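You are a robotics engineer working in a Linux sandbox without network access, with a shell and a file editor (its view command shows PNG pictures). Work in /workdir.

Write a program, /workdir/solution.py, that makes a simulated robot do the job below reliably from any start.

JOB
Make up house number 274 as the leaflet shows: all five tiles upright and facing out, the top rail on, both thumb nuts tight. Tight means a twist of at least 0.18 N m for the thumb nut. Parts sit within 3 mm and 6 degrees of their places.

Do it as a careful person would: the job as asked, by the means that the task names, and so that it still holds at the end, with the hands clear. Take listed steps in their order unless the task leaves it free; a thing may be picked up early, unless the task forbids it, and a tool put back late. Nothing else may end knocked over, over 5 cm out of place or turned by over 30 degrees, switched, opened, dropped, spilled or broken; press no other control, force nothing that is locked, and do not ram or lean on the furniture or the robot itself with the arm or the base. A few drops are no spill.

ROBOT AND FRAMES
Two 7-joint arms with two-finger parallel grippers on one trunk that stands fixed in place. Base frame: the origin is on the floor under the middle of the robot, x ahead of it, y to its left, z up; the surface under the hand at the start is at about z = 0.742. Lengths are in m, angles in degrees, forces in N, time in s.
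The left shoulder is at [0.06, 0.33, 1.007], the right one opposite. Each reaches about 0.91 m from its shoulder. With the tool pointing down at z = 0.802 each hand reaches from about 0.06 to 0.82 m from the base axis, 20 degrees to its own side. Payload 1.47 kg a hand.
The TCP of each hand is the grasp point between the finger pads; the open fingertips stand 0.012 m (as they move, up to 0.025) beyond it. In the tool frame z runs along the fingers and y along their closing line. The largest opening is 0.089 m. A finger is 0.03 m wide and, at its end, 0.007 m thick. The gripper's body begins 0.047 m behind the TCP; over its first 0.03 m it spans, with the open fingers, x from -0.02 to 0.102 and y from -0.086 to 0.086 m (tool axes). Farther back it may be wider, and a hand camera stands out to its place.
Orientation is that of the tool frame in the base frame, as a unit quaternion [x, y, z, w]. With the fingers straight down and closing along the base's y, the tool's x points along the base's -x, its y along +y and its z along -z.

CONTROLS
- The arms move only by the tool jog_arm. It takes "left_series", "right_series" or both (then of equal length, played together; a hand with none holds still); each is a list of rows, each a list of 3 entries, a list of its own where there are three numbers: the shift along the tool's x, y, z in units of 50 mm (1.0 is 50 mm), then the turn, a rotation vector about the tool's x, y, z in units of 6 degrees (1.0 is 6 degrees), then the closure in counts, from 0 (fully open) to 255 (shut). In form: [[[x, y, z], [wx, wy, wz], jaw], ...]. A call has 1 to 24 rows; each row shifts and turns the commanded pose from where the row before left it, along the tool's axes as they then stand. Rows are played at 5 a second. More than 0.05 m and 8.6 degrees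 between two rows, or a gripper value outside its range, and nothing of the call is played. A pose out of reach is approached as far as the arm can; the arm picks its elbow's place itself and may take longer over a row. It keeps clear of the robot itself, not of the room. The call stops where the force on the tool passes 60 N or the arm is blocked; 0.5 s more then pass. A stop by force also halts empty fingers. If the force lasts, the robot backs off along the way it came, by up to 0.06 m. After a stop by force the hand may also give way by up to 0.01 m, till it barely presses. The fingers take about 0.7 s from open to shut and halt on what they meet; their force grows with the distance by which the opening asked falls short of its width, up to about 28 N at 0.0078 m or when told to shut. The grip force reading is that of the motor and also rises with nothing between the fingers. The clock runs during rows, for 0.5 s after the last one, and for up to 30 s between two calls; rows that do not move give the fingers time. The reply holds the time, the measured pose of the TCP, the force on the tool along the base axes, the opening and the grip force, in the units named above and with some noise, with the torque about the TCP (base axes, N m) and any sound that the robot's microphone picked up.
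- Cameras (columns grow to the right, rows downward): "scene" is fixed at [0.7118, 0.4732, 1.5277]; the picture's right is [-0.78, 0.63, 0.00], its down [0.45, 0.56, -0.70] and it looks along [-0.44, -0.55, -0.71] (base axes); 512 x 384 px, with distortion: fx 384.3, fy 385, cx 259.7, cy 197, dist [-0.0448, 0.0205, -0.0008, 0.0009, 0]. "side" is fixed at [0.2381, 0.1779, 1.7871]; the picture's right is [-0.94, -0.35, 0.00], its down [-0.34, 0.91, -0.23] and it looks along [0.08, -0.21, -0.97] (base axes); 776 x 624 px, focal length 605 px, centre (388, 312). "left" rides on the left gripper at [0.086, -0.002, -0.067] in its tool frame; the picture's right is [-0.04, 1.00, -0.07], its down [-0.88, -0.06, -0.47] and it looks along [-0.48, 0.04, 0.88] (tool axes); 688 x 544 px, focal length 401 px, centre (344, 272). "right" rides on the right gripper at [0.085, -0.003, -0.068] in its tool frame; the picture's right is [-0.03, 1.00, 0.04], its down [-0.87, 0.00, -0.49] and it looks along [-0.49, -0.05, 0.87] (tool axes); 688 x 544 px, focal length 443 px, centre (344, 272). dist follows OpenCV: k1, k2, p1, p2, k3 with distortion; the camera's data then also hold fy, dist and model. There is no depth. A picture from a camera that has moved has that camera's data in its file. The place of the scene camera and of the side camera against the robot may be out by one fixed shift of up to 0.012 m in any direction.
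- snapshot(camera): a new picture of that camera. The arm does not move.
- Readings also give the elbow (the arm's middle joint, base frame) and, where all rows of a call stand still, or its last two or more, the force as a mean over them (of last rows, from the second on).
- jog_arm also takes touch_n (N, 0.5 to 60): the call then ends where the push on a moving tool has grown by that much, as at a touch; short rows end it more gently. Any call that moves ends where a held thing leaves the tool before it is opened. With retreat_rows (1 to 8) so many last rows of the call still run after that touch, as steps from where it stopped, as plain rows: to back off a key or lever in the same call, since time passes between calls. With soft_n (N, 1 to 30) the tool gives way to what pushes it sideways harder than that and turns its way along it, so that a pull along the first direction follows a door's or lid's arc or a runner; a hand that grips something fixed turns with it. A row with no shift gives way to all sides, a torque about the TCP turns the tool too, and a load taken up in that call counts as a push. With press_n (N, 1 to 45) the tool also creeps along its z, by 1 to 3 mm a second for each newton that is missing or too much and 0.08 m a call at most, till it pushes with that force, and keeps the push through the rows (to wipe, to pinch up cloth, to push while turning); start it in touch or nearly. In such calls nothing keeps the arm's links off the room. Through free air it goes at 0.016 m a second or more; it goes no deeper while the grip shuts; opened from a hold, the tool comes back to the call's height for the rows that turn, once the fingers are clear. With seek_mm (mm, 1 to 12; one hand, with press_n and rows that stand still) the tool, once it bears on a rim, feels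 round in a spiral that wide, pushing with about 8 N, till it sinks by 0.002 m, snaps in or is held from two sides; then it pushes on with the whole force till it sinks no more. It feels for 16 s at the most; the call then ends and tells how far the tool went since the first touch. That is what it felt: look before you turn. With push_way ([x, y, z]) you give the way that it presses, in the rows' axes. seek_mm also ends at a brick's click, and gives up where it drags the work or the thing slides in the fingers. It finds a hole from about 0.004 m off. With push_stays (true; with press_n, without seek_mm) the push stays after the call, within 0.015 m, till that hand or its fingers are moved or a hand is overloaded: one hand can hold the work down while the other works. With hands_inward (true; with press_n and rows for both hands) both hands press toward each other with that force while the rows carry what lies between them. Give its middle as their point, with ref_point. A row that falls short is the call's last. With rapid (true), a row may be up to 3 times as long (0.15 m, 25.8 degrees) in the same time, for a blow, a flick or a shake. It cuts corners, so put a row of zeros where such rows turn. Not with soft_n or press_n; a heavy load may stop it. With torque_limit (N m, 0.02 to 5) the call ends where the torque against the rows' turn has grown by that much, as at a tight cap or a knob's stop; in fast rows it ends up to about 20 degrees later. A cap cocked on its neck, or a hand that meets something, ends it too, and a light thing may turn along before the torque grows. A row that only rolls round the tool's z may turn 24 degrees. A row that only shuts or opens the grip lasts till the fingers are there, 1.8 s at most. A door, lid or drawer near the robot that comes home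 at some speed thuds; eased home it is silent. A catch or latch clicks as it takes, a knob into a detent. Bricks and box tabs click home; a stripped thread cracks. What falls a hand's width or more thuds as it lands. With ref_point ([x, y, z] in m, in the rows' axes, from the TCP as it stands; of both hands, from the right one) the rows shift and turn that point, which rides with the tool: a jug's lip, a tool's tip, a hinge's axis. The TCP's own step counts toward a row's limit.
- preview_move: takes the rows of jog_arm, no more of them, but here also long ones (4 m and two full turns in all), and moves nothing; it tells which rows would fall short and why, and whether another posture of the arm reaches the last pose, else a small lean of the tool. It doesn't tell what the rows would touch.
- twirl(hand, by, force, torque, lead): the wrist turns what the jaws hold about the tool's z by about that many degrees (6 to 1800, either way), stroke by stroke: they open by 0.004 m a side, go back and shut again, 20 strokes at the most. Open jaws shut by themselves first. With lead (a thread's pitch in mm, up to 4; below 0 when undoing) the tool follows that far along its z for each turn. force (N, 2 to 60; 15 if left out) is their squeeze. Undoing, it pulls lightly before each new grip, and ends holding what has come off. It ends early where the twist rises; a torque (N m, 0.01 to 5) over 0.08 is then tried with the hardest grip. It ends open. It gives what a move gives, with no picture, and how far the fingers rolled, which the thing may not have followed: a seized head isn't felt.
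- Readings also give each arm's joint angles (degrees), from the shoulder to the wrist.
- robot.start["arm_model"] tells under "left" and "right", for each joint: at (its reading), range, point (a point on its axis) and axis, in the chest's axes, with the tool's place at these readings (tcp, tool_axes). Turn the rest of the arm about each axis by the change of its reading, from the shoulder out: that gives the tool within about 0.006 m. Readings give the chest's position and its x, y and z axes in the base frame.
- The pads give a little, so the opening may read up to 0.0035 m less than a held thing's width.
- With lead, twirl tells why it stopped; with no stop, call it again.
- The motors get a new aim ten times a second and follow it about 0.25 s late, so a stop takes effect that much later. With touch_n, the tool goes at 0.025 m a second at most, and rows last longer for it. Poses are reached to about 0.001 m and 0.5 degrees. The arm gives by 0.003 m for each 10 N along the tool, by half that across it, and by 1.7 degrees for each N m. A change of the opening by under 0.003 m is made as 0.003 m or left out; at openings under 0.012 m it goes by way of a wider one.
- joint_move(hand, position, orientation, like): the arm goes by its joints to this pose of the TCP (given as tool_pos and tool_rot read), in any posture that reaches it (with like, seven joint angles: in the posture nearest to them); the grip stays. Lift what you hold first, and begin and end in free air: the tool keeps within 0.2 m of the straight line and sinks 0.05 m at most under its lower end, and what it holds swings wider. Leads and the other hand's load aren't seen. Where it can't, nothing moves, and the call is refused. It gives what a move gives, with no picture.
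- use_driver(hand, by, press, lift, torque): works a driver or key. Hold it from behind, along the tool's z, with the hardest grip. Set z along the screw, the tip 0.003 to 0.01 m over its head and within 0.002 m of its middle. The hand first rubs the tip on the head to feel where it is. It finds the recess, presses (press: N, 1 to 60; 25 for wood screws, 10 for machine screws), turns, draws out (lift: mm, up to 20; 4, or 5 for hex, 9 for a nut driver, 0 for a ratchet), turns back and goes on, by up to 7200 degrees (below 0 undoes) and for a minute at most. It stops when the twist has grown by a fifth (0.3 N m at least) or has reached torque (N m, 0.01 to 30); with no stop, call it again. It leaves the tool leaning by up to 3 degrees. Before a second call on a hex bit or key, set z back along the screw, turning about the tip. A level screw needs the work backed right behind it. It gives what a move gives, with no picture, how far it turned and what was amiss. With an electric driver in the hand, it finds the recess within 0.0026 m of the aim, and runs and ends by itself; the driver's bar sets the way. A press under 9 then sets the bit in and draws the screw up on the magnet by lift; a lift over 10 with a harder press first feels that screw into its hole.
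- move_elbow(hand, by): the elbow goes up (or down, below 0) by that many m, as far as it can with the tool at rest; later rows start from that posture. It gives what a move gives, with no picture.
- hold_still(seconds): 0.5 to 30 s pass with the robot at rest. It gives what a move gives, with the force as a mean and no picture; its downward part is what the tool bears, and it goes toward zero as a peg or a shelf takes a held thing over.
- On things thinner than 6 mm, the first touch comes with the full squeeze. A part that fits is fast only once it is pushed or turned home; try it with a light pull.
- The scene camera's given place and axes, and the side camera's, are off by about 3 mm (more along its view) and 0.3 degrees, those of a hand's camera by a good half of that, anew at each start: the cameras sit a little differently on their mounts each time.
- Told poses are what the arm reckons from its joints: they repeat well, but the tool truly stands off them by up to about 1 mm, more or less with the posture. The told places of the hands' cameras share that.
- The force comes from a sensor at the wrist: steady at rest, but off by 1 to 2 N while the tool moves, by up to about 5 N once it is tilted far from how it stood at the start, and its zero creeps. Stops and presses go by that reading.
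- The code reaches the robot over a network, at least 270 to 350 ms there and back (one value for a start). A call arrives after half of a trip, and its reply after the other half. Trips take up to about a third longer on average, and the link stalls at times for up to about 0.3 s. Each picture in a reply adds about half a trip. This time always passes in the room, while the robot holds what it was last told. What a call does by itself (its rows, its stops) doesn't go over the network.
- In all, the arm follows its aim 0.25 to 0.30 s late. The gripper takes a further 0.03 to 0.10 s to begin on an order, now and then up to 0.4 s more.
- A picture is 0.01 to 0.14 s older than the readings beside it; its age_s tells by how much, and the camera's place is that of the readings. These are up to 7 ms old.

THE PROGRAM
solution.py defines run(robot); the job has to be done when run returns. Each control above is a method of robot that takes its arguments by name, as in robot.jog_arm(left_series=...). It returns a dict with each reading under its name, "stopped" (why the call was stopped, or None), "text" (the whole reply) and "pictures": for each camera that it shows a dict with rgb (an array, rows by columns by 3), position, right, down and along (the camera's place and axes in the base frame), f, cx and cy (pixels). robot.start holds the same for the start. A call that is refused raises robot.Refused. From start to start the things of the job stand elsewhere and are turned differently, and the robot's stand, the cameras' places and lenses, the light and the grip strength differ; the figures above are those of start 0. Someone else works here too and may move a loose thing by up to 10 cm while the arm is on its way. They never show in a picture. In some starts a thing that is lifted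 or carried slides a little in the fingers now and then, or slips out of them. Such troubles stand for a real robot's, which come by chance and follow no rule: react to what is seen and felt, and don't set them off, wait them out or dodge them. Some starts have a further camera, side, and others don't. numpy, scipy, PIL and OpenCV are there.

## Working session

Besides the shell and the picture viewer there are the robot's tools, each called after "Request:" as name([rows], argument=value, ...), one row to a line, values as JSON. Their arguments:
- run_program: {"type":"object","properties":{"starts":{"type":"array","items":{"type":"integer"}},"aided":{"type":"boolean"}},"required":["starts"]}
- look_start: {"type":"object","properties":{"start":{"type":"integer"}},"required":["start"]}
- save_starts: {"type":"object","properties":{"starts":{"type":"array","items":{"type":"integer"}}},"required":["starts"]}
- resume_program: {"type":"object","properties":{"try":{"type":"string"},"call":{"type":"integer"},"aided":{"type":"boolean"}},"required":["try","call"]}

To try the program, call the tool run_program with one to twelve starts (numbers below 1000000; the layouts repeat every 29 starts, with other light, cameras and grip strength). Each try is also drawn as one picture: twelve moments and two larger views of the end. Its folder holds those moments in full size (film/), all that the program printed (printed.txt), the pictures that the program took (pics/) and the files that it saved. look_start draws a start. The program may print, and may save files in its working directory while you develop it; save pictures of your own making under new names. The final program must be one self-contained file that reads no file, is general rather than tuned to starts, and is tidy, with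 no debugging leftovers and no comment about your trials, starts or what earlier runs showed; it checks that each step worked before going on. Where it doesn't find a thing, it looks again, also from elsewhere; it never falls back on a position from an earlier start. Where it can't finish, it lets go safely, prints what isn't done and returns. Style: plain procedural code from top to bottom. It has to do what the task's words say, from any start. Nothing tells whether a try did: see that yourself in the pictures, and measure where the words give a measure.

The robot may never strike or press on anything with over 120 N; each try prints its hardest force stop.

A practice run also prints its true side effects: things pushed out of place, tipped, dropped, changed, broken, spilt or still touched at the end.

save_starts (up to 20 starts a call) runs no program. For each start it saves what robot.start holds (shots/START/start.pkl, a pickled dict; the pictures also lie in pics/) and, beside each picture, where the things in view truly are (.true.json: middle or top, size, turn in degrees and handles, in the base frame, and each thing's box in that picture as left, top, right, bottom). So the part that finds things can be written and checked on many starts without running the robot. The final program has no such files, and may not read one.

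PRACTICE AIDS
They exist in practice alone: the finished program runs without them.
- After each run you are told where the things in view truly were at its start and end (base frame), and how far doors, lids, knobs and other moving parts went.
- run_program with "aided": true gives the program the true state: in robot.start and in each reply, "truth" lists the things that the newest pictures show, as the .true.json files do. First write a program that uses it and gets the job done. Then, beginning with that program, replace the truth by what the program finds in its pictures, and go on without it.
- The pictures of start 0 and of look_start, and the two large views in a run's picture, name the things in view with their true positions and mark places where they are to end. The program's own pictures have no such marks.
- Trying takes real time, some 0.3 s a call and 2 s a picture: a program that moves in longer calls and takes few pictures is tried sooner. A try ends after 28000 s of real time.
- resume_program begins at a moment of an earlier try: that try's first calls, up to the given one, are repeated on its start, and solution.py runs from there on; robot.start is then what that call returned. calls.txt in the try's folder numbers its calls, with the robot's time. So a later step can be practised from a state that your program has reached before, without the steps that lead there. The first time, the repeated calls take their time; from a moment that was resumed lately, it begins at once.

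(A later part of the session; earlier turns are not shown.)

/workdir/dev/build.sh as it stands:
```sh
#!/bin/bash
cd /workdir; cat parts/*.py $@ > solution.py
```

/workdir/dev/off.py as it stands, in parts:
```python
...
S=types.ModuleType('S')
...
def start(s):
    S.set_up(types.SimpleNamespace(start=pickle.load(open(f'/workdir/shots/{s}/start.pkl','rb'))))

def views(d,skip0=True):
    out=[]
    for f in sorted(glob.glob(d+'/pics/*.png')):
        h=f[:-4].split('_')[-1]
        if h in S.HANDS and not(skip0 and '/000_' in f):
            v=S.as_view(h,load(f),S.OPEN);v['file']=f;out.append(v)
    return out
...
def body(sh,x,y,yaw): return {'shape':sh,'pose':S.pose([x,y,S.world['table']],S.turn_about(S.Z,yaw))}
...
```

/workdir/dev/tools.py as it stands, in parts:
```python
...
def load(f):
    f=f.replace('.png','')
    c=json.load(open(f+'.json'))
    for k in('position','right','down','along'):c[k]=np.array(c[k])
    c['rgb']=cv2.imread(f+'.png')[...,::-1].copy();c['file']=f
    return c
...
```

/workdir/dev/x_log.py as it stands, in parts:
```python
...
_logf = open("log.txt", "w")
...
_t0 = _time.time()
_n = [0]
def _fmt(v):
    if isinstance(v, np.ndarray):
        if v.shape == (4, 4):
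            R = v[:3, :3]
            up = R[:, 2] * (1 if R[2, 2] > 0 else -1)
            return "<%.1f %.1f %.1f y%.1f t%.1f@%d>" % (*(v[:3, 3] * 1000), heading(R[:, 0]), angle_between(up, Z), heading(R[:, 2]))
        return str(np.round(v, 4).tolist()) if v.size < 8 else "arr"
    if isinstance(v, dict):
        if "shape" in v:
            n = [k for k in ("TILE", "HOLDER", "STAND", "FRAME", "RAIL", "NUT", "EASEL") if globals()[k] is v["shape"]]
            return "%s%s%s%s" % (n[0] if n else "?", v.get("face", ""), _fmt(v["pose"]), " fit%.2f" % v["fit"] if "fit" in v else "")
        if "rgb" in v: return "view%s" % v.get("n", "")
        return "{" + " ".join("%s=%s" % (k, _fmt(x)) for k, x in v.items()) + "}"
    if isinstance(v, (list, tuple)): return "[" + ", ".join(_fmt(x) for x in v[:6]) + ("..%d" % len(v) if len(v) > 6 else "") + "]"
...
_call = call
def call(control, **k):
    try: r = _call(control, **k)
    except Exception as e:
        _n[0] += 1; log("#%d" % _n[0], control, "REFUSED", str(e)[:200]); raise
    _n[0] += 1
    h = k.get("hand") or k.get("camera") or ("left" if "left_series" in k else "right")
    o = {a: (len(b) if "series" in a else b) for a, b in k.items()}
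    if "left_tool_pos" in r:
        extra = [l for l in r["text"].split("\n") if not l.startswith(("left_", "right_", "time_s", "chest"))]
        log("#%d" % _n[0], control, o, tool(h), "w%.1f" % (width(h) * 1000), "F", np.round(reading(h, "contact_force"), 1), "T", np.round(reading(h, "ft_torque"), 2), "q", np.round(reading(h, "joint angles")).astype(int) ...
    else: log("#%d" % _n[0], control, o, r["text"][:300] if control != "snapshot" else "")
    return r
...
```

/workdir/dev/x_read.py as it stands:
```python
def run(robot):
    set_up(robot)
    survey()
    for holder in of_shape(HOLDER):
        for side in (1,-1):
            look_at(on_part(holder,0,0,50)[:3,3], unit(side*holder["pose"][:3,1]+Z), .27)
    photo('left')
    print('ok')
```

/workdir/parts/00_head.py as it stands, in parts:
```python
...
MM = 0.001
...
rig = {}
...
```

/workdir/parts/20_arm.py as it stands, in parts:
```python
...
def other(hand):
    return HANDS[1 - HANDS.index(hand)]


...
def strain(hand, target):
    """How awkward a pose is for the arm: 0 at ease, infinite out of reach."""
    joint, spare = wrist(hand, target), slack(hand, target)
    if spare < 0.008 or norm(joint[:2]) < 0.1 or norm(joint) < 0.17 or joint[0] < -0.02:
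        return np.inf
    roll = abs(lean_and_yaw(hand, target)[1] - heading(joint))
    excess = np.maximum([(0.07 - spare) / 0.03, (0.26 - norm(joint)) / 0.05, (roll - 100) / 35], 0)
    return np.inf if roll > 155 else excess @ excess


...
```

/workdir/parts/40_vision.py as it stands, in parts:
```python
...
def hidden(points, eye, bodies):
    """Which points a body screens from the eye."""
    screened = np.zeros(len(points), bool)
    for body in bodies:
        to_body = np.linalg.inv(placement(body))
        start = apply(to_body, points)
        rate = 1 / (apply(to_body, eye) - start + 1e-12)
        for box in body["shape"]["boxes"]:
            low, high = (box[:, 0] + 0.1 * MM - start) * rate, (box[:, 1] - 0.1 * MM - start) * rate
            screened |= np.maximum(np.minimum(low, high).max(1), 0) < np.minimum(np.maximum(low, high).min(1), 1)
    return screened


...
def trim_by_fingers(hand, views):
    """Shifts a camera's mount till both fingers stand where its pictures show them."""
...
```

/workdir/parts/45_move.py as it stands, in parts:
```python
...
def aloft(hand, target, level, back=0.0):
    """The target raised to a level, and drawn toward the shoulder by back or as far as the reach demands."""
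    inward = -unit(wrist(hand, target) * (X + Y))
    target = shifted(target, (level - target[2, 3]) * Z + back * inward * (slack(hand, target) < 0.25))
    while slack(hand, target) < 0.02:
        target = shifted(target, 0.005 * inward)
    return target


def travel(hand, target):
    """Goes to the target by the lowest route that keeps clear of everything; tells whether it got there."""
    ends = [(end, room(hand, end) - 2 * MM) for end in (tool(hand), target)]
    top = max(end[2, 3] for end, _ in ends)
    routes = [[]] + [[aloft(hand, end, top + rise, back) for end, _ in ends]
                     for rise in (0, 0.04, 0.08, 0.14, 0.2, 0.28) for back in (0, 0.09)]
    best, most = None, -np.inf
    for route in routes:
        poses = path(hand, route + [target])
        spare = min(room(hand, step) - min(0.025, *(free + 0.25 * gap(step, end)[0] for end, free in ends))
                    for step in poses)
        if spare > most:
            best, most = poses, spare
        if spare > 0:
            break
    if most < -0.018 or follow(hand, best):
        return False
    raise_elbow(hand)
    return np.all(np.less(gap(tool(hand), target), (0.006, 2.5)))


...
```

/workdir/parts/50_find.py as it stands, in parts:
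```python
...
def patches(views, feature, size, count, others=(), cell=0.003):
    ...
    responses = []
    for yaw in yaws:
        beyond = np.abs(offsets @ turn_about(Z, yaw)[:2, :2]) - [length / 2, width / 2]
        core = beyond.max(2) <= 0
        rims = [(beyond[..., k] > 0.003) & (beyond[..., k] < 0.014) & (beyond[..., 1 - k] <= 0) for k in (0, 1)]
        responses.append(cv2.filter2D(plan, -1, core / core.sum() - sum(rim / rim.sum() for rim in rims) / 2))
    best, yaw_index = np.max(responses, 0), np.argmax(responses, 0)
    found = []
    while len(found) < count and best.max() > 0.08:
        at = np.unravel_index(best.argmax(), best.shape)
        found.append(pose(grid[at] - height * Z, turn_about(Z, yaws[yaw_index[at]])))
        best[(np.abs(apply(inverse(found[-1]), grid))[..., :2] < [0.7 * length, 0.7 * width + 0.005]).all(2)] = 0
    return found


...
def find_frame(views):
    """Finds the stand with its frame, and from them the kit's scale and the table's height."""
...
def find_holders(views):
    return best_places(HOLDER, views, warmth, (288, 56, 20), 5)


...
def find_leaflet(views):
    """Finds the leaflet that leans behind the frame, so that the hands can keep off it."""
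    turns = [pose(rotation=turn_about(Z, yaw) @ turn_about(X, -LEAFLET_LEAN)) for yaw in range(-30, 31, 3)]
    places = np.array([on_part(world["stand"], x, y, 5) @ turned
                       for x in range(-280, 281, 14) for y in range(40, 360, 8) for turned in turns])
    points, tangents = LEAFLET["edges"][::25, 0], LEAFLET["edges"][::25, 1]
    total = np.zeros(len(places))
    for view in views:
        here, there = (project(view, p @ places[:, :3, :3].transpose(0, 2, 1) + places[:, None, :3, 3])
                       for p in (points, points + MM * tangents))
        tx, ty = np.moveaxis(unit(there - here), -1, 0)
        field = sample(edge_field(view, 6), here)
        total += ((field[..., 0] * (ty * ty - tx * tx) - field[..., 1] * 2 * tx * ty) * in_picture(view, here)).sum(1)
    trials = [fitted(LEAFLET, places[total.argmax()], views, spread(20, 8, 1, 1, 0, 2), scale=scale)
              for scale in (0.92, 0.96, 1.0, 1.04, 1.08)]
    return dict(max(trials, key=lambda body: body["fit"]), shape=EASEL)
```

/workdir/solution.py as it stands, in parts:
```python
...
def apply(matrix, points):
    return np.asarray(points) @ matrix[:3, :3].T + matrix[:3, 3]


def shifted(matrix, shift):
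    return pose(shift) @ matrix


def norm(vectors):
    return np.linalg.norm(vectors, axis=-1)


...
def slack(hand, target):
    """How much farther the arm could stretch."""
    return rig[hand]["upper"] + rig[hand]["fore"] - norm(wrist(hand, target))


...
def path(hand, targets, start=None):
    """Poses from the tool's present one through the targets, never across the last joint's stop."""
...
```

```bash
cd /workdir
ps aux | grep -i python | head; python3 - <<'E'
s=open('parts/45_move.py').read()
s=s.replace('''    while slack(hand, target) < 0.02:
        target = shifted(target, 0.005 * inward)
    return target
''','''    drawn = [shifted(target, step * inward) for step in np.arange(0, 0.3, 0.005)]
    return next((place for place in drawn if slack(hand, place) > 0.02), target)
''')
s=s.replace('''[[aloft(hand, end, top + rise, back) for end, _ in ends]
                     for rise in (0, 0.04, 0.08, 0.14, 0.2, 0.28) for back in (0, 0.09)]''','''[[aloft(hand, end, top + rise, back) for end, _ in ends]
                     for rise in (0, 0.04, 0.08, 0.14, 0.2, 0.28) if top + rise < 1.25 for back in (0, 0.09)]''')
open('parts/45_move.py','w').write(s)
s=open('parts/50_find.py').read()
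s=s.replace('''    while len(found) < count and best.max() > 0.08:
''','''    for _ in range(count):
        if best.max() < 0.08:
            break
''')
open('parts/50_find.py','w').write(s)
s=open('dev/x_log.py').read()
s=s.replace('_n = [0]\n','''_n = [0]
_beat = [_time.time()]
_LIMIT = [1500]
def _watch():
    import os, sys, faulthandler
    for _ in range(100000):
        _ev.wait(2)
        if _time.time() - _beat[0] > 240 or _time.time() - _t0 > _LIMIT[0]:
            _logf.write("WATCHDOG\\n"); _logf.flush(); faulthandler.dump_traceback(_logf); os._exit(3)
import threading as _th
_ev = _th.Event()
_th.Thread(target=_watch, daemon=True).start()
''',1).replace('''def call(control, **k):
''','''def call(control, **k):
    _beat[0] = _time.time()
''').replace('''("left_", "right_", "time_s", "chest")''','''("left_", "right_", "time_s", "chest", "left joints allow", "right joints allow")''')
open('dev/x_log.py','w').write(s)
E
grep -n "while" parts/*.py
cat > dev/mock.py <<'E'
"""Kinematic stand-in for the robot: no physics; snapshots replay saved pictures."""
import sys,pickle,glob,types,time,os
sys.path.insert(0,'/workdir/dev')
from tools import *
from scipy.spatial.transform import Rotation as Ro
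class Mock:
    class Refused(Exception):pass
    def __init__(s,n,d):
        s.start=pickle.load(open(f'/workdir/shots/{n}/start.pkl','rb'));s.r={k:v for k,v in s.start.items() if k!='pictures'}
        s.pics={h:[f for f in sorted(glob.glob(f'{d}/pics/*_{h}.png')) if '/000_' not in f] for h in('left','right')};s.k=0
    def jog_arm(s,left_series=None,right_series=None,**o):
        s.r=dict(s.r,stopped=None,text='')
        for h,rows in(('left',left_series),('right',right_series)):
            if not rows:continue
            assert len(rows)<=24
            p=np.array(s.r[h+'_tool_pos']);R=Ro.from_quat(s.r[h+'_tool_rot'])
            for a,b,c in rows:
                k=3 if o.get('rapid') else 1
                assert np.linalg.norm(a)<=k and np.linalg.norm(b)*6<=8.6*k,(a,b)
                p=p+R.apply(np.array(a)*.05);R=R*Ro.from_rotvec(np.radians(np.array(b)*6))
            s.r.update({h+'_tool_pos':p,h+'_tool_rot':R.as_quat(),h+'_grip_width':.0889*(1-c/255),h+'_joint angles':[0]*7,'time_s':s.r['time_s']+.2*len(rows)+.8})
        return s.r
    def move_elbow(s,**o):return s.r
    def preview_move(s,**o):return dict(text='every row is in reach')
    def snapshot(s,camera):
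        s.k+=1;return dict(pictures={camera:load(s.pics[camera][s.k%len(s.pics[camera])])},text='')
if __name__=='__main__':
    os.makedirs('/tmp/mock',exist_ok=True);os.chdir('/tmp/mock');G={}
    exec(compile(open('/workdir/solution.py').read(),'solution.py','exec'),G)
    G['run'](Mock(int(sys.argv[1]),f'/workdir/runs/007_start{sys.argv[1]}'))
E
echo '_LIMIT[0] = 400' >> dev/x_read.py; bash dev/build.sh dev/x_log.py dev/x_read.py; time timeout 300 python3 dev/mock.py 0; tail -32 /tmp/mock/log.txt | cut -c1-140
# watchdog self-test
cd /tmp/mock && (cat /workdir/solution.py; echo '_LIMIT[0]=3
while True: pass') > w.py && time timeout 30 python3 w.py; echo rc $?; head -1 log.txt
```

```text
agent     2674  0.0  0.0   4320  2792 ?        S    18:46   0:00 grep -i python
ok
 #30 snapshot {camera=left} 
<look_at view30
>look_at [0.3113, 0.0954, 0.796] [-0.7031, -0.0754, 0.7071] 0.27   [t39 r36]
 >travel left <232.3 48.8 962.5 y164.2 t25.0@26>   [t39 r36]
  #31 jog_arm {left_series=24} <260.6 55.2 967.0 y-142.2 t18.0@37> w88.9 F [0.0, 0.0, 0.0] T [0.0, 0.0, 0.0] q [0, 0, 0, 0, 0, 0, 0] 
  #32 jog_arm {left_series=8} <232.3 48.8 962.5 y164.2 t25.0@26> w88.9 F [0.0, 0.0, 0.0] T [0.0, 0.0, 0.0] q [0, 0, 0, 0, 0, 0, 0] 
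 <travel True
 #33 snapshot {camera=left} 
<look_at view33
>look_at [0.2936, -0.2839, 0.796] [0.6978, -0.1145, 0.7071] 0.27   [t47 r36]
 >travel left <280.0 480.1 1117.0 y20.0 t0.0@0>   [t47 r37]
  #34 jog_arm {left_series=24} <268.5 375.8 1079.6 y-31.7 t6.0@26> w88.9 F [0.0, 0.0, 0.0] T [0.0, 0.0, 0.0] q [0, 0, 0, 0, 0, 0, 0] 
  #35 jog_arm {left_series=8} <280.0 480.1 1117.0 y20.0 t0.0@-10> w88.9 F [0.0, 0.0, 0.0] T [0.0, 0.0, 0.0] q [0, 0, 0, 0, 0, 0, 0] 
  #36 move_elbow {hand=left by=0.2} <280.0 480.1 1117.0 y20.0 t0.0@-10> w88.9 F [0.0, 0.0, 0.0] T [0.0, 0.0, 0.0] q [0, 0, 0, 0, 0, 0, 0] 
 <travel True
 >travel right <344.9 -295.0 974.8 y-19.7 t15.0@-168>   [t55 r37]
  #37 jog_arm {right_series=8} <344.9 -295.0 974.8 y-19.7 t15.0@-168> w88.9 F [0.0, 0.0, 0.0] T [0.0, 0.0, 0.0] q [0, 0, 0, 0, 0, 0, 0] 
  #38 move_elbow {hand=right by=0.2} <344.9 -295.0 974.8 y-19.7 t15.0@-168> w88.9 F [0.0, 0.0, 0.0] T [0.0, 0.0, 0.0] q [0, 0, 0, 0, 0, 0, 0
 <travel True
 #39 snapshot {camera=right} 
<look_at view39
>look_at [0.2936, -0.2839, 0.796] [-0.6978, 0.1145, 0.7071] 0.27   [t57 r37]
 >travel right <280.0 -479.9 1117.0 y-20.0 t0.0@0>   [t57 r37]
  #40 jog_arm {right_series=8} <280.0 -479.9 1117.0 y-20.0 t0.0@-27> w88.9 F [0.0, 0.0, 0.0] T [0.0, 0.0, 0.0] q [0, 0, 0, 0, 0, 0, 0] 
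 <travel True
 >travel left <206.4 -296.4 964.4 y169.8 t25.0@0>   [t60 r37]
  #41 jog_arm {left_series=24} <224.2 -108.5 1001.3 y-137.0 t19.0@0> w88.9 F [0.0, 0.0, 0.0] T [0.0, 0.0, 0.0] q [0, 0, 0, 0, 0, 0, 0] 
  #42 jog_arm {left_series=8} <206.4 -296.4 964.4 y169.8 t25.0@0> w88.9 F [0.0, 0.0, 0.0] T [0.0, 0.0, 0.0] q [0, 0, 0, 0, 0, 0, 0] 
 <travel True
 #43 snapshot {camera=left} 
<look_at view43
#44 snapshot {camera=left} 
rc 3
WATCHDOG
real	0m37.612s
user	0m36.405s
sys	0m1.567s

real	0m4.417s
user	0m4.506s
sys	0m0.049s
```

```bash
cd /workdir && python3 - <<'E'
s=open('parts/20_arm.py').read()
s=s.replace('''    if spare < 0.008 or norm(joint[:2]) < 0.1 or norm(joint) < 0.17 or joint[0] < -0.02:
''','''    apart = norm((target[:3, 3] - rig[other(hand)]["shoulder"])[:2])
    if spare < 0.008 or norm(joint[:2]) < 0.07 or norm(joint) < 0.15 or joint[0] < -0.02 or apart < 0.2:
''').replace("(roll - 100) / 35], 0)","(roll - 100) / 35, (0.4 - apart) / 0.07], 0)")
open('parts/20_arm.py','w').write(s)
E
bash dev/build.sh dev/x_log.py dev/x_read.py; timeout 300 python3 dev/mock.py 0
```

```text
ok
```

Request:
run_program(starts=[28])

```text
start 28: the program ran to its end; ended at 103 s after 35 calls; force stops 0; side effects: none; picture: runs/010_start28/film.png
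truly, at the start (base frame, m): sprig tile middle [0.672, 0.222, 0.783], turned 84.0 degrees; number two tile middle [0.564, -0.27, 0.783], turned -94.0 degrees; number seven tile middle [0.65, 0.005, 0.783], turned 85.0 degrees; number four tile middle [0.665, 0.149, 0.783], turned 84.0 degrees; sprig tile middle [0.567, -0.197, 0.783], turned -92.0 degrees; top rail middle [0.713, -0.048, 0.754], turned -99.0 degrees; thumb nut middle [0.534, 0.193, 0.742], turned -124.0 degrees; thumb nut middle [0.699, -0.295, 0.742], turned -156.0 degrees; number one tile middle [0.57, -0.125, 0.783], turned -92.0 degrees; number five tile middle [0.562, -0.343, 0.783], turned -92.0 degrees; slotted holder middle [0.566, -0.234, 0.746], turned -92.0 degrees; number nine tile middle [0.658, 0.077, 0.783], turned -96.0 degrees; slotted holder middle [0.661, 0.113, 0.746], turned -96.0 degrees
truly, at the end (base frame, m): sprig tile middle [0.672, 0.222, 0.783], turned 84.0 degrees; number two tile middle [0.564, -0.27, 0.783], turned -94.0 degrees; number seven tile middle [0.65, 0.005, 0.783], turned 85.0 degrees; number four tile middle [0.665, 0.149, 0.783], turned 84.0 degrees; sprig tile middle [0.567, -0.197, 0.783], turned -92.0 degrees; top rail middle [0.713, -0.048, 0.754], turned -99.0 degrees; thumb nut middle [0.534, 0.193, 0.742], turned -124.0 degrees; thumb nut middle [0.699, -0.295, 0.742], turned -156.0 degrees; number nine tile middle [0.658, 0.077, 0.783], turned -96.0 degrees; slotted holder middle [0.661, 0.113, 0.746], turned -96.0 degrees; number one tile middle [0.57, -0.125, 0.783], turned -92.0 degrees; sign frame middle [0.808, -0.04, 0.803], turned -93.0 degrees; slotted holder middle [0.566, -0.234, 0.746], turned -92.0 degrees
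ok
```

```bash
cd /workdir; grep -v snapshot runs/010_start28/log.txt | sed 's/ w88.* q / q /' | cut -c1-190 | grep -v '<travel True' | tail -62
```

```text
>survey   [t0 r0]
 #1 jog_arm {left_series=2} <359.5 235.6 1119.4 y-179.9 t0.2@0> q [67, -39, -32, 119, -20, 95, -140] 
 #2 jog_arm {right_series=3} <371.2 -215.7 1120.3 y180.0 t0.1@0> q [63, -33, -29, 117, -16, 92, -143] 
 >travel left <280.2 480.0 1117.0 y20.0 t0.0@0>   [t3 r2]
  #3 jog_arm {left_series=24} <294.9 433.7 1117.3 y-17.9 t0.2@81> q [9, -45, -18, 127, -13, 97, -24] 
  #4 jog_arm {left_series=6} <281.0 480.4 1117.0 y20.0 t0.6@-91> q [-5, -42, -18, 126, -11, 95, 1] 
  #5 move_elbow {hand=left by=0.2} <280.6 480.4 1117.0 y20.0 t0.6@-91> q [-14, -41, -12, 126, -8, 94, -4] left hand out of reach, approached as far as the arm can: row 1
 >travel right <424.9 -220.1 1138.2 y0.0 t22.0@0>   [t12 r7]
  #6 jog_arm {right_series=24} <420.4 -219.2 1136.6 y18.3 t19.7@0> q [22, -34, 0, 126, -8, 70, 6] 
  #7 jog_arm {right_series=3} <424.3 -220.8 1137.5 y-0.2 t22.2@0> q [19, -35, 1, 128, -7, 67, 22] 
 >travel right <656.5 -180.1 1132.1 y0.0 t29.0@0>   [t19 r11]
  #9 jog_arm {right_series=7} <656.3 -179.3 1132.7 y0.0 t29.0@0> q [16, 6, 1, 93, -10, 53, 21] 
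 >travel right <606.5 -480.1 1132.1 y0.0 t29.0@0>   [t22 r13]
  #11 jog_arm {right_series=9} <607.8 -479.0 1132.3 y0.2 t29.0@0> q [0, -4, -17, 104, 9, 52, -22] 
 >travel right <424.9 -580.1 1138.2 y0.0 t22.0@0>   [t26 r15]
  #13 jog_arm {right_series=7} <425.5 -580.8 1138.9 y0.1 t22.1@0> q [-7, -23, -27, 116, 2, 67, -34] 
 >travel right <280.2 -480.0 1117.0 y-20.0 t0.0@0>   [t29 r18]
  #15 jog_arm {right_series=6} <279.5 -480.2 1116.9 y-19.7 t0.1@-99> q [-17, -41, -11, 126, -7, 94, -6] 
 >travel left <425.6 17.1 1134.2 y0.0 t22.0@0>   [t32 r19]
  #16 jog_arm {left_series=14} <424.1 15.8 1132.1 y-0.2 t21.9@0> q [-8, -18, 47, 108, -1, 68, 40] 
 >travel left <647.7 27.1 1128.2 y0.0 t29.0@0>   [t35 r22]
  #18 jog_arm {left_series=7} <648.0 26.6 1126.9 y-0.5 t28.8@0> q [-5, 25, 50, 76, -40, 68, 48] 
 >travel left <647.7 277.1 1128.2 y0.0 t29.0@0>   [t38 r24]
  #20 jog_arm {left_series=8} <646.5 278.0 1127.9 y0.5 t29.1@0> q [-39, 0, 45, 102, -4, 50, 8] 
 >travel left <425.6 277.1 1134.2 y0.0 t22.0@0>   [t41 r26]
  #22 jog_arm {left_series=7} <425.1 277.3 1133.7 y-0.1 t22.4@-1> q [-30, -44, 26, 130, 23, 70, -12] 
  #23 move_elbow {hand=left by=0.2} <425.5 277.4 1133.5 y-0.2 t22.2@-1> q [-11, -40, 14, 130, 9, 66, -1] left hand out of reach, approached as far as the arm can: row 1
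 >find_frame [view, view, view8, view10, view12, view14..10]   [t46 r29]
 <find_frame True
 >find_leaflet [view, view, view8, view10, view12, view14..10]   [t46 r49]
 <find_leaflet EASEL<939.4 -185.0 740.5 y-80.9 t31.2@8> fit0.85
 >find_holders [view, view, view8, view10, view12, view14..10]   [t46 r54]
 <find_holders [HOLDER<566.0 -234.2 735.0 y-92.3 t0.0@-18> fit0.81, HOLDER<661.5 112.9 734.3 y-95.9 t0.0@-64> fit0.75]
 >find_rails [view, view, view8, view10, view12, view14..10]   [t46 r57]
 <find_rails [RAIL<713.7 -49.0 733.4 y-99.3 t0.0@-167> fit0.84]
 >find_nuts [view, view, view8, view10, view12, view14..10]   [t46 r60]
 <find_nuts [NUT<533.8 192.9 734.8 y-121.3 t0.0@177> fit0.69, NUT<699.0 -296.1 734.8 y-121.1 t0.0@44> fit0.68]
<survey [view, view, view8, view10, view12, view14..10]
>look_at [0.566, -0.2342, 0.7854] [0.7066, -0.0279, 0.7071] 0.27   [t46 r63]
 >travel left <280.2 480.0 1117.0 y20.0 t0.0@0>   [t46 r63]
  #25 jog_arm {left_series=8} <279.0 479.8 1118.0 y20.0 t0.4@66> q [-23, -41, -7, 126, -5, 94, -8] 
 >travel right <641.5 -233.8 944.8 y-20.1 t15.0@-169>   [t79 r78]
  #26 jog_arm {right_series=13} <643.0 -234.0 946.2 y-20.2 t14.9@-170> q [3, 41, 10, 61, -6, 94, 32] 
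<look_at view27
>look_at [0.566, -0.2342, 0.7854] [-0.7066, 0.0279, 0.7071] 0.27   [t82 r81]
 >travel right <484.7 -222.1 941.5 y129.2 t20.0@10>   [t82 r81]
  #28 jog_arm {right_series=24} <484.6 -223.0 941.5 y129.2 t20.2@10> q [-3, -17, 18, 146, 7, 31, -121] 
<look_at view29
>look_at [0.6615, 0.1129, 0.7847] [0.7034, -0.0724, 0.7071] 0.27   [t88 r85]
 >travel right <280.2 -480.0 1117.0 y-20.0 t0.0@0>   [t88 r85]
  #30 jog_arm {right_series=23} <280.3 -479.6 1117.3 y-19.8 t0.2@-144> q [-52, -41, 11, 126, 7, 94, -23] 
 >travel left <664.1 120.3 969.9 y-19.9 t0.0@0>   [t95 r88]
  #31 jog_arm {left_series=15} <665.7 121.1 970.5 y-19.6 t0.4@-171> q [7, 37, 19, 66, -12, 79, 5] 
<look_at view32
>look_at [0.6615, 0.1129, 0.7847] [-0.7034, 0.0724, 0.7071] 0.27   [t98 r90]
 >travel left <514.8 173.2 880.6 y-69.0 t60.0@-19>   [t98 r91]
  #33 jog_arm {left_series=11} <514.8 174.0 880.0 y-69.0 t60.1@-20> q [12, 16, 6, 161, -1, -57, -32] 
<look_at view34
```

View /workdir/runs/010_start28/film.png

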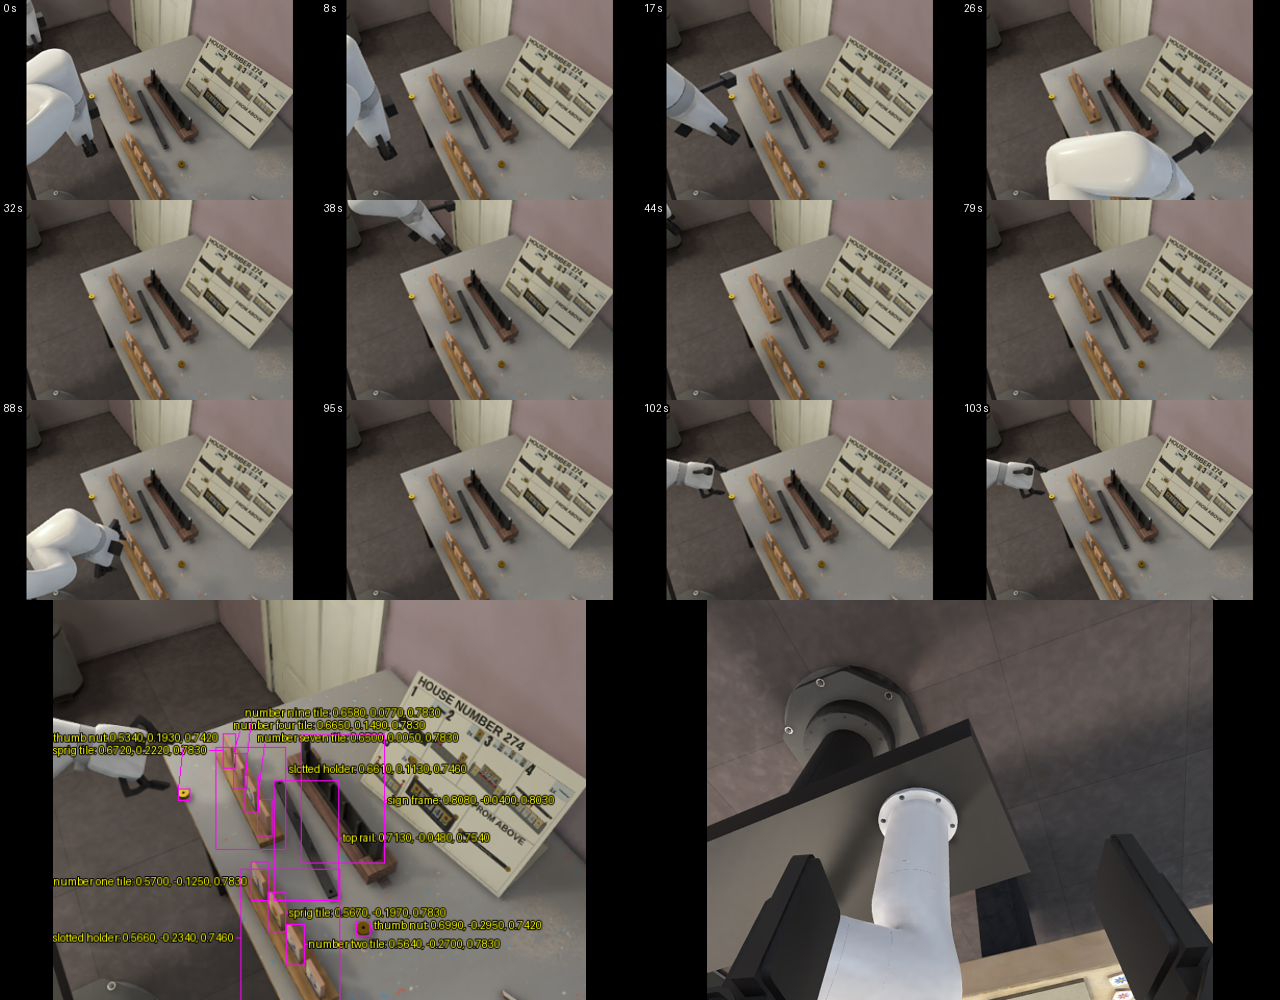

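```bash
cd /workdir && python3 - <<'E'
s=open('dev/x_log.py').read()
s=s.replace("_beat = [_time.time()]","_beat = [_time.process_time()]").replace("_time.time() - _beat[0] > 240","_time.process_time() - _beat[0] > 240").replace("_beat[0] = _time.time()","_beat[0] = _time.process_time()")
s+='''cv2.setNumThreads(1)
'''
open('dev/x_log.py','w').write(s)
E
sed -i 's/_LIMIT\[0\] = 400/_LIMIT[0] = 700/' dev/x_read.py; sed -i "s/print('ok')/import resource;print('ok',resource.getrusage(0).ru_maxrss\/\/1000,round(_time.process_time()))/" dev/x_read.py; bash dev/build.sh dev/x_log.py dev/x_read.py; timeout 300 python3 dev/mock.py 0
```

```text
ok 757 38
```

```bash
cd /workdir && cat > /tmp/p.py <<'E'
import sys;sys.path.insert(0,'/workdir/dev')
from off import *
import resource,cProfile,pstats
cv2.setNumThreads(1)
def m(n):print(n,resource.getrusage(0).ru_maxrss//1000,round(time.process_time(),1))
m('imp');start(0);V=views('runs/007_start0',False);m('v')
for h in S.HANDS:S.trim_by_fingers(h,V)
m('trim');cProfile.run('S.find_frame(V)','/tmp/pr');m('frame');S.find_leaflet(V);m('leaf');S.find_holders(V);m('h')
pstats.Stats('/tmp/pr').sort_stats('tottime').print_stats(8)
E
OMP_NUM_THREADS=1 python3 /tmp/p.py | cut -c1-150
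```

```text
imp 85 0.5
v 103 0.6
trim 248 1.2
frame 348 20.6
leaf 755 26.6
h 755 29.3
Tue Jan  5 18:56:16 2027    /tmp/pr

         1647234 function calls (1647232 primitive calls) in 19.702 seconds

   Ordered by: internal time
   List reduced from 230 to 8 due to restriction <8>

   ncalls  tottime  percall  cumtime  percall filename:lineno(function)
   149822    6.851    0.000    6.851    0.000 {method 'reduce' of 'numpy.ufunc' objects}
    31718    2.021    0.000    2.026    0.000 /workdir/parts/10_geom.py:26(apply)
       27    1.973    0.073   12.245    0.454 /workdir/parts/40_vision.py:142(search)
     2028    1.752    0.001    7.848    0.004 /workdir/parts/40_vision.py:64(hidden)
    11708    1.700    0.000    2.807    0.000 /workdir/parts/40_vision.py:26(project)
    12036    1.126    0.000    1.126    0.000 {remap}
     2018    0.606    0.000    9.707    0.005 /workdir/parts/40_vision.py:81(edges_in_view)
    13020    0.381    0.000    1.101    0.000 /workdir/parts/40_vision.py:110(<genexpr>)
```

```bash
cd /workdir && python3 - <<'E'
s=open('parts/40_vision.py').read()
s=s.replace('''        start = apply(to_body, points)
        rate = 1 / (apply(to_body, eye) - start + 1e-12)
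        for box in body["shape"]["boxes"]:
            low, high = (box[:, 0] + 0.1 * MM - start) * rate, (box[:, 1] - 0.1 * MM - start) * rate
            screened |= np.maximum(np.minimum(low, high).max(1), 0) < np.minimum(np.maximum(low, high).min(1), 1)
''','''        start = apply(to_body, points).T.copy()
        rate = 1 / (apply(to_body, eye)[:, None] - start + 1e-12)
        for box in body["shape"]["boxes"]:
            low, high = (box[:, :1] + 0.1 * MM - start) * rate, (box[:, 1:] - 0.1 * MM - start) * rate
            screened |= np.minimum(low, high).max(0, initial=0) < np.maximum(low, high).min(0, initial=1)
''')
open('parts/40_vision.py','w').write(s)
s=open('parts/50_find.py').read()
s=s.replace("for yaw in range(-30, 31, 3)]","for yaw in range(-28, 29, 4)]").replace("for x in range(-280, 281, 14) for y in range(40, 360, 8)","for x in range(-280, 281, 20) for y in range(40, 360, 10)")
open('parts/50_find.py','w').write(s)
E
OMP_NUM_THREADS=1 python3 /tmp/p.py | head -6; bash dev/build.sh dev/x_log.py dev/x_read.py; timeout 300 python3 dev/mock.py 0
```

```text
imp 85 0.4
v 104 0.5
trim 248 1.2
frame 348 14.5
leaf 502 17.9
h 502 19.4
ok 512 23
```

Request:
run_program(starts=[50,48,44,43,42,55,47,29])

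```text
start 50: the program ran to its end; ended at 96 s after 34 calls; force stops 0; side effects: none; picture: runs/011_start50/film.png
truly, at the start (base frame, m): sprig tile middle [0.428, 0.072, 0.787], turned 144.0 degrees; number two tile middle [0.728, -0.224, 0.787], turned -39.0 degrees; number seven tile middle [0.368, 0.116, 0.787], turned 145.0 degrees; number four tile middle [0.671, -0.178, 0.787], turned 140.0 degrees; sprig tile middle [0.547, -0.016, 0.787], turned 145.0 degrees; top rail middle [0.58, 0.091, 0.758], turned -36.0 degrees; thumb nut middle [0.567, 0.399, 0.746], turned 50.0 degrees; thumb nut middle [0.751, -0.056, 0.746], turned -120.0 degrees; number one tile middle [0.613, -0.131, 0.787], turned -39.0 degrees; number nine tile middle [0.487, 0.028, 0.787], turned -36.0 degrees; slotted holder middle [0.458, 0.05, 0.75], turned -36.0 degrees; sign frame middle [0.72, 0.096, 0.808], turned -46.0 degrees; slotted holder middle [0.7, -0.201, 0.75], turned -39.0 degrees; number five tile middle [0.786, -0.271, 0.787], turned -39.0 degrees; door lever middle [0.605, 0.838, 1.02], turned to -0.0 degrees (shut 0.0, open 40.0); leaflet middle [0.878, 0.195, 0.882], turned -60.0 degrees
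truly, at the end (base frame, m): sprig tile middle [0.428, 0.072, 0.787], turned 144.0 degrees; number two tile middle [0.728, -0.224, 0.787], turned -39.0 degrees; number seven tile middle [0.368, 0.116, 0.787], turned 145.0 degrees; number four tile middle [0.671, -0.178, 0.787], turned 140.0 degrees; sprig tile middle [0.547, -0.016, 0.787], turned 145.0 degrees; top rail middle [0.58, 0.091, 0.758], turned -36.0 degrees; thumb nut middle [0.567, 0.399, 0.746], turned 50.0 degrees; thumb nut middle [0.751, -0.056, 0.746], turned -120.0 degrees; number one tile middle [0.613, -0.131, 0.787], turned -39.0 degrees; slotted holder middle [0.7, -0.201, 0.75], turned -39.0 degrees; number five tile middle [0.786, -0.271, 0.787], turned -39.0 degrees; number nine tile middle [0.487, 0.028, 0.787], turned -36.0 degrees; slotted holder middle [0.458, 0.05, 0.75], turned -36.0 degrees; corner piece middle [0.93, -0.401, 0.745], turned -106.0 degrees; sign frame middle [0.72, 0.096, 0.808], turned -46.0 degrees
truly, parts that move: door lever turns from 0 (shut) to 40 (open) degrees: -0 at the start, -0 to -0 on the way, -0 at the end
ok 509 24

start 48: the program ran to its end; ended at 92 s after 34 calls; force stops 0; side effects: none; picture: runs/011_start48/film.png
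truly, at the start (base frame, m): sprig tile middle [0.573, -0.141, 0.779], turned 95.0 degrees; number two tile middle [0.618, 0.225, 0.779], turned -98.0 degrees; number seven tile middle [0.598, 0.087, 0.779], turned -97.0 degrees; number four tile middle [0.627, 0.294, 0.779], turned 82.0 degrees; sprig tile middle [0.579, -0.21, 0.779], turned 96.0 degrees; top rail middle [0.677, 0.001, 0.751], turned -101.0 degrees; thumb nut middle [0.753, 0.171, 0.74], turned -6.0 degrees; thumb nut middle [0.701, -0.185, 0.74], turned 57.0 degrees; number nine tile middle [0.608, 0.156, 0.779], turned -98.0 degrees; slotted holder middle [0.613, 0.191, 0.743], turned -98.0 degrees; number five tile middle [0.586, -0.28, 0.779], turned -84.0 degrees; number one tile middle [0.566, -0.072, 0.779], turned -84.0 degrees; slotted holder middle [0.576, -0.176, 0.743], turned -84.0 degrees
truly, at the end (base frame, m): sprig tile middle [0.573, -0.141, 0.779], turned 95.0 degrees; number two tile middle [0.618, 0.225, 0.779], turned -98.0 degrees; number seven tile middle [0.598, 0.087, 0.779], turned -97.0 degrees; number four tile middle [0.627, 0.294, 0.779], turned 82.0 degrees; sprig tile middle [0.579, -0.21, 0.779], turned 96.0 degrees; top rail middle [0.677, 0.001, 0.751], turned -101.0 degrees; thumb nut middle [0.753, 0.171, 0.74], turned -6.0 degrees; thumb nut middle [0.701, -0.185, 0.74], turned 57.0 degrees; number five tile middle [0.586, -0.28, 0.779], turned -84.0 degrees; slotted holder middle [0.576, -0.176, 0.743], turned -84.0 degrees; number one tile middle [0.566, -0.072, 0.779], turned -84.0 degrees; star piece middle [0.612, -0.485, 0.74], turned -63.0 degrees; corner piece middle [0.496, -0.562, 0.739], turned -67.0 degrees; number nine tile middle [0.608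, 0.156, 0.779], turned -98.0 degrees; sign frame middle [0.796, 0.009, 0.798], turned -97.0 degrees
ok 510 22

start 44: the program ran to its end; ended at 91 s after 34 calls; force stops 0; side effects: none; picture: runs/011_start44/film.png
truly, at the start (base frame, m): sprig tile middle [0.412, 0.038, 0.778], turned 143.0 degrees; number two tile middle [0.524, -0.045, 0.778], turned 143.0 degrees; number seven tile middle [0.696, -0.2, 0.778], turned 138.0 degrees; number four tile middle [0.356, 0.08, 0.778], turned 143.0 degrees; sprig tile middle [0.644, -0.153, 0.778], turned 138.0 degrees; top rail middle [0.604, 0.066, 0.75], turned -52.0 degrees; thumb nut middle [0.473, 0.162, 0.739], turned 28.0 degrees; thumb nut middle [0.875, -0.092, 0.739], turned 160.0 degrees; number one tile middle [0.593, -0.106, 0.778], turned -42.0 degrees; number nine tile middle [0.468, -0.003, 0.778], turned -37.0 degrees; slotted holder middle [0.44, 0.017, 0.742], turned -37.0 degrees; slotted holder middle [0.67, -0.177, 0.742], turned -42.0 degrees; sign frame middle [0.704, 0.071, 0.797], turned -45.0 degrees; number five tile middle [0.747, -0.247, 0.778], turned -42.0 degrees; leaflet middle [0.824, 0.258, 0.871], turned -32.0 degrees
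truly, at the end (base frame, m): sprig tile middle [0.412, 0.038, 0.778], turned 143.0 degrees; number two tile middle [0.524, -0.045, 0.778], turned 143.0 degrees; number seven tile middle [0.696, -0.2, 0.778], turned 138.0 degrees; number four tile middle [0.356, 0.08, 0.778], turned 143.0 degrees; sprig tile middle [0.644, -0.153, 0.778], turned 138.0 degrees; top rail middle [0.604, 0.066, 0.75], turned -52.0 degrees; thumb nut middle [0.473, 0.162, 0.739], turned 28.0 degrees; thumb nut middle [0.875, -0.092, 0.739], turned 160.0 degrees; number one tile middle [0.593, -0.106, 0.778], turned -42.0 degrees; slotted holder middle [0.67, -0.177, 0.742], turned -42.0 degrees; number five tile middle [0.747, -0.247, 0.778], turned -42.0 degrees; number nine tile middle [0.468, -0.003, 0.778], turned -37.0 degrees; slotted holder middle [0.44, 0.017, 0.742], turned -37.0 degrees; sign frame middle [0.704, 0.071, 0.797], turned -45.0 degrees
ok 512 24

start 43: the program ran to its end; ended at 96 s after 37 calls; force stops 0; side effects: none; picture: runs/011_start43/film.png
truly, at the start (base frame, m): sprig tile middle [0.292, -0.204, 0.775], turned 88.0 degrees; number two tile middle [0.288, -0.339, 0.775], turned 88.0 degrees; number seven tile middle [0.277, -0.539, 0.775], turned 79.0 degrees; number four tile middle [0.264, -0.606, 0.775], turned 79.0 degrees; sprig tile middle [0.294, -0.136, 0.775], turned 88.0 degrees; top rail middle [0.439, -0.347, 0.748], turned -104.0 degrees; thumb nut middle [0.348, -0.378, 0.737], turned -177.0 degrees; thumb nut middle [0.56, -0.599, 0.737], turned -179.0 degrees; number one tile middle [0.289, -0.473, 0.775], turned -101.0 degrees; slotted holder middle [0.27, -0.573, 0.741], turned -101.0 degrees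; sign frame middle [0.504, -0.408, 0.793], turned -95.0 degrees; number five tile middle [0.251, -0.672, 0.775], turned -101.0 degrees; number nine tile middle [0.29, -0.271, 0.775], turned -92.0 degrees; slotted holder middle [0.291, -0.238, 0.741], turned -92.0 degrees; leaflet middle [0.673, -0.287, 0.864], turned -95.0 degrees
truly, at the end (base frame, m): sprig tile middle [0.292, -0.204, 0.775], turned 88.0 degrees; number two tile middle [0.288, -0.339, 0.775], turned 88.0 degrees; number seven tile middle [0.277, -0.539, 0.775], turned 79.0 degrees; number four tile middle [0.264, -0.606, 0.775], turned 79.0 degrees; sprig tile middle [0.294, -0.136, 0.775], turned 88.0 degrees; top rail middle [0.439, -0.347, 0.748], turned -104.0 degrees; thumb nut middle [0.348, -0.378, 0.737], turned -177.0 degrees; thumb nut middle [0.56, -0.599, 0.737], turned -179.0 degrees; number nine tile middle [0.29, -0.271, 0.775], turned -92.0 degrees; slotted holder middle [0.291, -0.238, 0.741], turned -92.0 degrees; number one tile middle [0.289, -0.473, 0.775], turned -101.0 degrees; sign frame middle [0.504, -0.408, 0.793], turned -95.0 degrees; slotted holder middle [0.27, -0.573, 0.741], turned -101.0 degrees
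truly, parts that move: door lever turns from 0 (shut) to 40 (open) degrees: -0 at the start, -0 to -0 on the way, -0 at the end; door turns from 0 (shut) to 100 (open) degrees: 0 at the start, 0 to 0 on the way, 0 at the end
ok 504 23

start 42: the program ran to its end; ended at 93 s after 34 calls; force stops 0; side effects: none; picture: runs/011_start42/film.png
truly, at the start (base frame, m): sprig tile middle [0.345, 0.225, 0.783], turned 143.0 degrees; number two tile middle [0.517, 0.098, 0.783], turned 143.0 degrees; number seven tile middle [0.402, 0.183, 0.783], turned -37.0 degrees; number four tile middle [0.655, -0.066, 0.783], turned -47.0 degrees; sprig tile middle [0.704, -0.118, 0.783], turned 133.0 degrees; top rail middle [0.697, 0.015, 0.755], turned 123.0 degrees; thumb nut middle [0.68, 0.127, 0.743], turned 80.0 degrees; thumb nut middle [0.778, 0.027, 0.743], turned -157.0 degrees; number nine tile middle [0.459, 0.14, 0.783], turned -37.0 degrees; number one tile middle [0.607, -0.013, 0.783], turned -47.0 degrees; slotted holder middle [0.431, 0.162, 0.747], turned -37.0 degrees; slotted holder middle [0.68, -0.092, 0.747], turned -47.0 degrees
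truly, at the end (base frame, m): sprig tile middle [0.345, 0.225, 0.783], turned 143.0 degrees; number two tile middle [0.517, 0.098, 0.783], turned 143.0 degrees; number seven tile middle [0.402, 0.183, 0.783], turned -37.0 degrees; number four tile middle [0.655, -0.066, 0.783], turned -47.0 degrees; sprig tile middle [0.704, -0.118, 0.783], turned 133.0 degrees; top rail middle [0.697, 0.015, 0.755], turned 123.0 degrees; thumb nut middle [0.68, 0.127, 0.743], turned 80.0 degrees; thumb nut middle [0.778, 0.027, 0.743], turned -157.0 degrees; number one tile middle [0.607, -0.013, 0.783], turned -47.0 degrees; slotted holder middle [0.68, -0.092, 0.747], turned -47.0 degrees; number five tile middle [0.753, -0.17, 0.783], turned -47.0 degrees; number nine tile middle [0.459, 0.14, 0.783], turned -37.0 degrees; slotted holder middle [0.431, 0.162, 0.747], turned -37.0 degrees; sign frame middle [0.709, 0.179, 0.803], turned -44.0 degrees; corner piece middle [0.903, -0.332, 0.742], turned -83.0 degrees
ok 504 26

start 55: the program ran to its end; ended at 98 s after 34 calls; force stops 0; side effects: none; picture: runs/011_start55/film.png
truly, at the start (base frame, m): sprig tile middle [0.342, 0.1, 0.787], turned -39.0 degrees; number two tile middle [0.396, 0.056, 0.787], turned -39.0 degrees; number seven tile middle [0.603, -0.154, 0.787], turned 141.0 degrees; number four tile middle [0.504, -0.03, 0.787], turned 141.0 degrees; sprig tile middle [0.657, -0.197, 0.787], turned 141.0 degrees; top rail middle [0.712, -0.113, 0.76], turned -35.0 degrees; thumb nut middle [0.509, 0.231, 0.748], turned -178.0 degrees; thumb nut middle [0.627, 0.044, 0.748], turned -173.0 degrees; number nine tile middle [0.45, 0.013, 0.787], turned -39.0 degrees; number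 one tile middle [0.549, -0.11, 0.787], turned -39.0 degrees; slotted holder middle [0.423, 0.035, 0.752], turned -39.0 degrees; sign frame middle [0.692, 0.063, 0.806], turned -41.0 degrees; slotted holder middle [0.63, -0.176, 0.752], turned -39.0 degrees; leaflet middle [0.756, 0.282, 0.871], turned -48.0 degrees; number five tile middle [0.711, -0.241, 0.787], turned -39.0 degrees
truly, at the end (base frame, m): sprig tile middle [0.342, 0.1, 0.787], turned -39.0 degrees; number two tile middle [0.396, 0.056, 0.787], turned -39.0 degrees; number seven tile middle [0.603, -0.154, 0.787], turned 141.0 degrees; number four tile middle [0.504, -0.03, 0.787], turned 141.0 degrees; sprig tile middle [0.657, -0.197, 0.787], turned 141.0 degrees; top rail middle [0.712, -0.113, 0.76], turned -35.0 degrees; thumb nut middle [0.509, 0.231, 0.748], turned -178.0 degrees; thumb nut middle [0.627, 0.044, 0.748], turned -173.0 degrees; number nine tile middle [0.45, 0.013, 0.787], turned -39.0 degrees; slotted holder middle [0.423, 0.035, 0.752], turned -39.0 degrees; number one tile middle [0.549, -0.11, 0.787], turned -39.0 degrees; slotted holder middle [0.63, -0.176, 0.752], turned -39.0 degrees; sign frame middle [0.692, 0.063, 0.806], turned -41.0 degrees
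truly, parts that move: door lever turns from 0 (shut) to 40 (open) degrees: -0 at the start, -0 to -0 on the way, -0 at the end
ok 504 28

start 47: the program ran to its end; ended at 101 s after 36 calls; force stops 0; side effects: none; picture: runs/011_start47/film.png
truly, at the start (base frame, m): sprig tile middle [0.541, -0.14, 0.788], turned 96.0 degrees; number two tile middle [0.511, 0.256, 0.788], turned 91.0 degrees; number seven tile middle [0.512, 0.183, 0.788], turned 91.0 degrees; number four tile middle [0.515, 0.036, 0.788], turned 91.0 degrees; sprig tile middle [0.55, -0.213, 0.788], turned 96.0 degrees; top rail middle [0.626, -0.207, 0.759], turned -84.0 degrees; thumb nut middle [0.596, 0.178, 0.746], turned -57.0 degrees; thumb nut middle [0.761, -0.301, 0.746], turned -20.0 degrees; number five tile middle [0.558, -0.285, 0.788], turned -84.0 degrees; slotted holder middle [0.545, -0.176, 0.75], turned -84.0 degrees; number nine tile middle [0.513, 0.109, 0.788], turned -89.0 degrees; number one tile middle [0.533, -0.067, 0.788], turned -84.0 degrees; slotted holder middle [0.513, 0.146, 0.75], turned -89.0 degrees; corner piece middle [0.514, -0.571, 0.746], turned -120.0 degrees; sign frame middle [0.742, -0.019, 0.808], turned -87.0 degrees; star piece middle [0.714, -0.555, 0.746], turned -100.0 degrees
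truly, at the end (base frame, m): sprig tile middle [0.541, -0.14, 0.788], turned 96.0 degrees; number two tile middle [0.511, 0.256, 0.788], turned 91.0 degrees; number seven tile middle [0.512, 0.183, 0.788], turned 91.0 degrees; number four tile middle [0.515, 0.036, 0.788], turned 91.0 degrees; sprig tile middle [0.55, -0.213, 0.788], turned 96.0 degrees; top rail middle [0.626, -0.207, 0.759], turned -84.0 degrees; thumb nut middle [0.596, 0.178, 0.746], turned -57.0 degrees; thumb nut middle [0.761, -0.301, 0.746], turned -20.0 degrees; number five tile middle [0.558, -0.285, 0.788], turned -84.0 degrees; number one tile middle [0.533, -0.067, 0.788], turned -84.0 degrees; slotted holder middle [0.545, -0.176, 0.75], turned -84.0 degrees; number nine tile middle [0.513, 0.109, 0.788], turned -89.0 degrees; sign frame middle [0.742, -0.019, 0.808], turned -87.0 degrees; slotted holder middle [0.513, 0.146, 0.75], turned -89.0 degrees; corner piece middle [0.514, -0.571, 0.746], turned -120.0 degrees
ok 510 23

start 29: the program ran to its end; ended at 114 s after 42 calls; force stops 0; side effects: none; picture: runs/011_start29/film.png
truly, at the start (base frame, m): sprig tile middle [0.323, -0.02, 0.792], turned -84.0 degrees; number two tile middle [0.306, 0.133, 0.792], turned -84.0 degrees; number seven tile middle [0.299, -0.246, 0.792], turned 81.0 degrees; number four tile middle [0.287, -0.322, 0.792], turned -100.0 degrees; sprig tile middle [0.298, 0.21, 0.792], turned -83.0 degrees; top rail middle [0.384, -0.19, 0.762], turned -103.0 degrees; thumb nut middle [0.374, 0.215, 0.749], turned -17.0 degrees; thumb nut middle [0.494, -0.412, 0.749], turned 149.0 degrees; number nine tile middle [0.314, 0.056, 0.792], turned -84.0 degrees; number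 one tile middle [0.312, -0.17, 0.792], turned -99.0 degrees; slotted holder middle [0.31, 0.095, 0.753], turned -84.0 degrees; sign frame middle [0.501, -0.138, 0.814], turned -93.0 degrees; slotted holder middle [0.293, -0.284, 0.753], turned -99.0 degrees; number five tile middle [0.274, -0.398, 0.792], turned -99.0 degrees
truly, at the end (base frame, m): sprig tile middle [0.323, -0.02, 0.792], turned -84.0 degrees; number two tile middle [0.306, 0.133, 0.792], turned -84.0 degrees; number seven tile middle [0.299, -0.246, 0.792], turned 81.0 degrees; number four tile middle [0.287, -0.322, 0.792], turned -100.0 degrees; sprig tile middle [0.298, 0.21, 0.792], turned -83.0 degrees; top rail middle [0.384, -0.19, 0.762], turned -103.0 degrees; thumb nut middle [0.374, 0.215, 0.749], turned -17.0 degrees; thumb nut middle [0.494, -0.412, 0.749], turned 149.0 degrees; number one tile middle [0.312, -0.17, 0.792], turned -99.0 degrees; slotted holder middle [0.293, -0.284, 0.753], turned -99.0 degrees; number five tile middle [0.274, -0.398, 0.792], turned -99.0 degrees; number nine tile middle [0.314, 0.056, 0.792], turned -84.0 degrees; sign frame middle [0.501, -0.138, 0.814], turned -93.0 degrees; slotted holder middle [0.31, 0.095, 0.753], turned -84.0 degrees
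truly, parts that move: door lever turns from 0 (shut) to 40 (open) degrees: -0 at the start, -0 to -0 on the way, -0 at the end
ok 498 23
```

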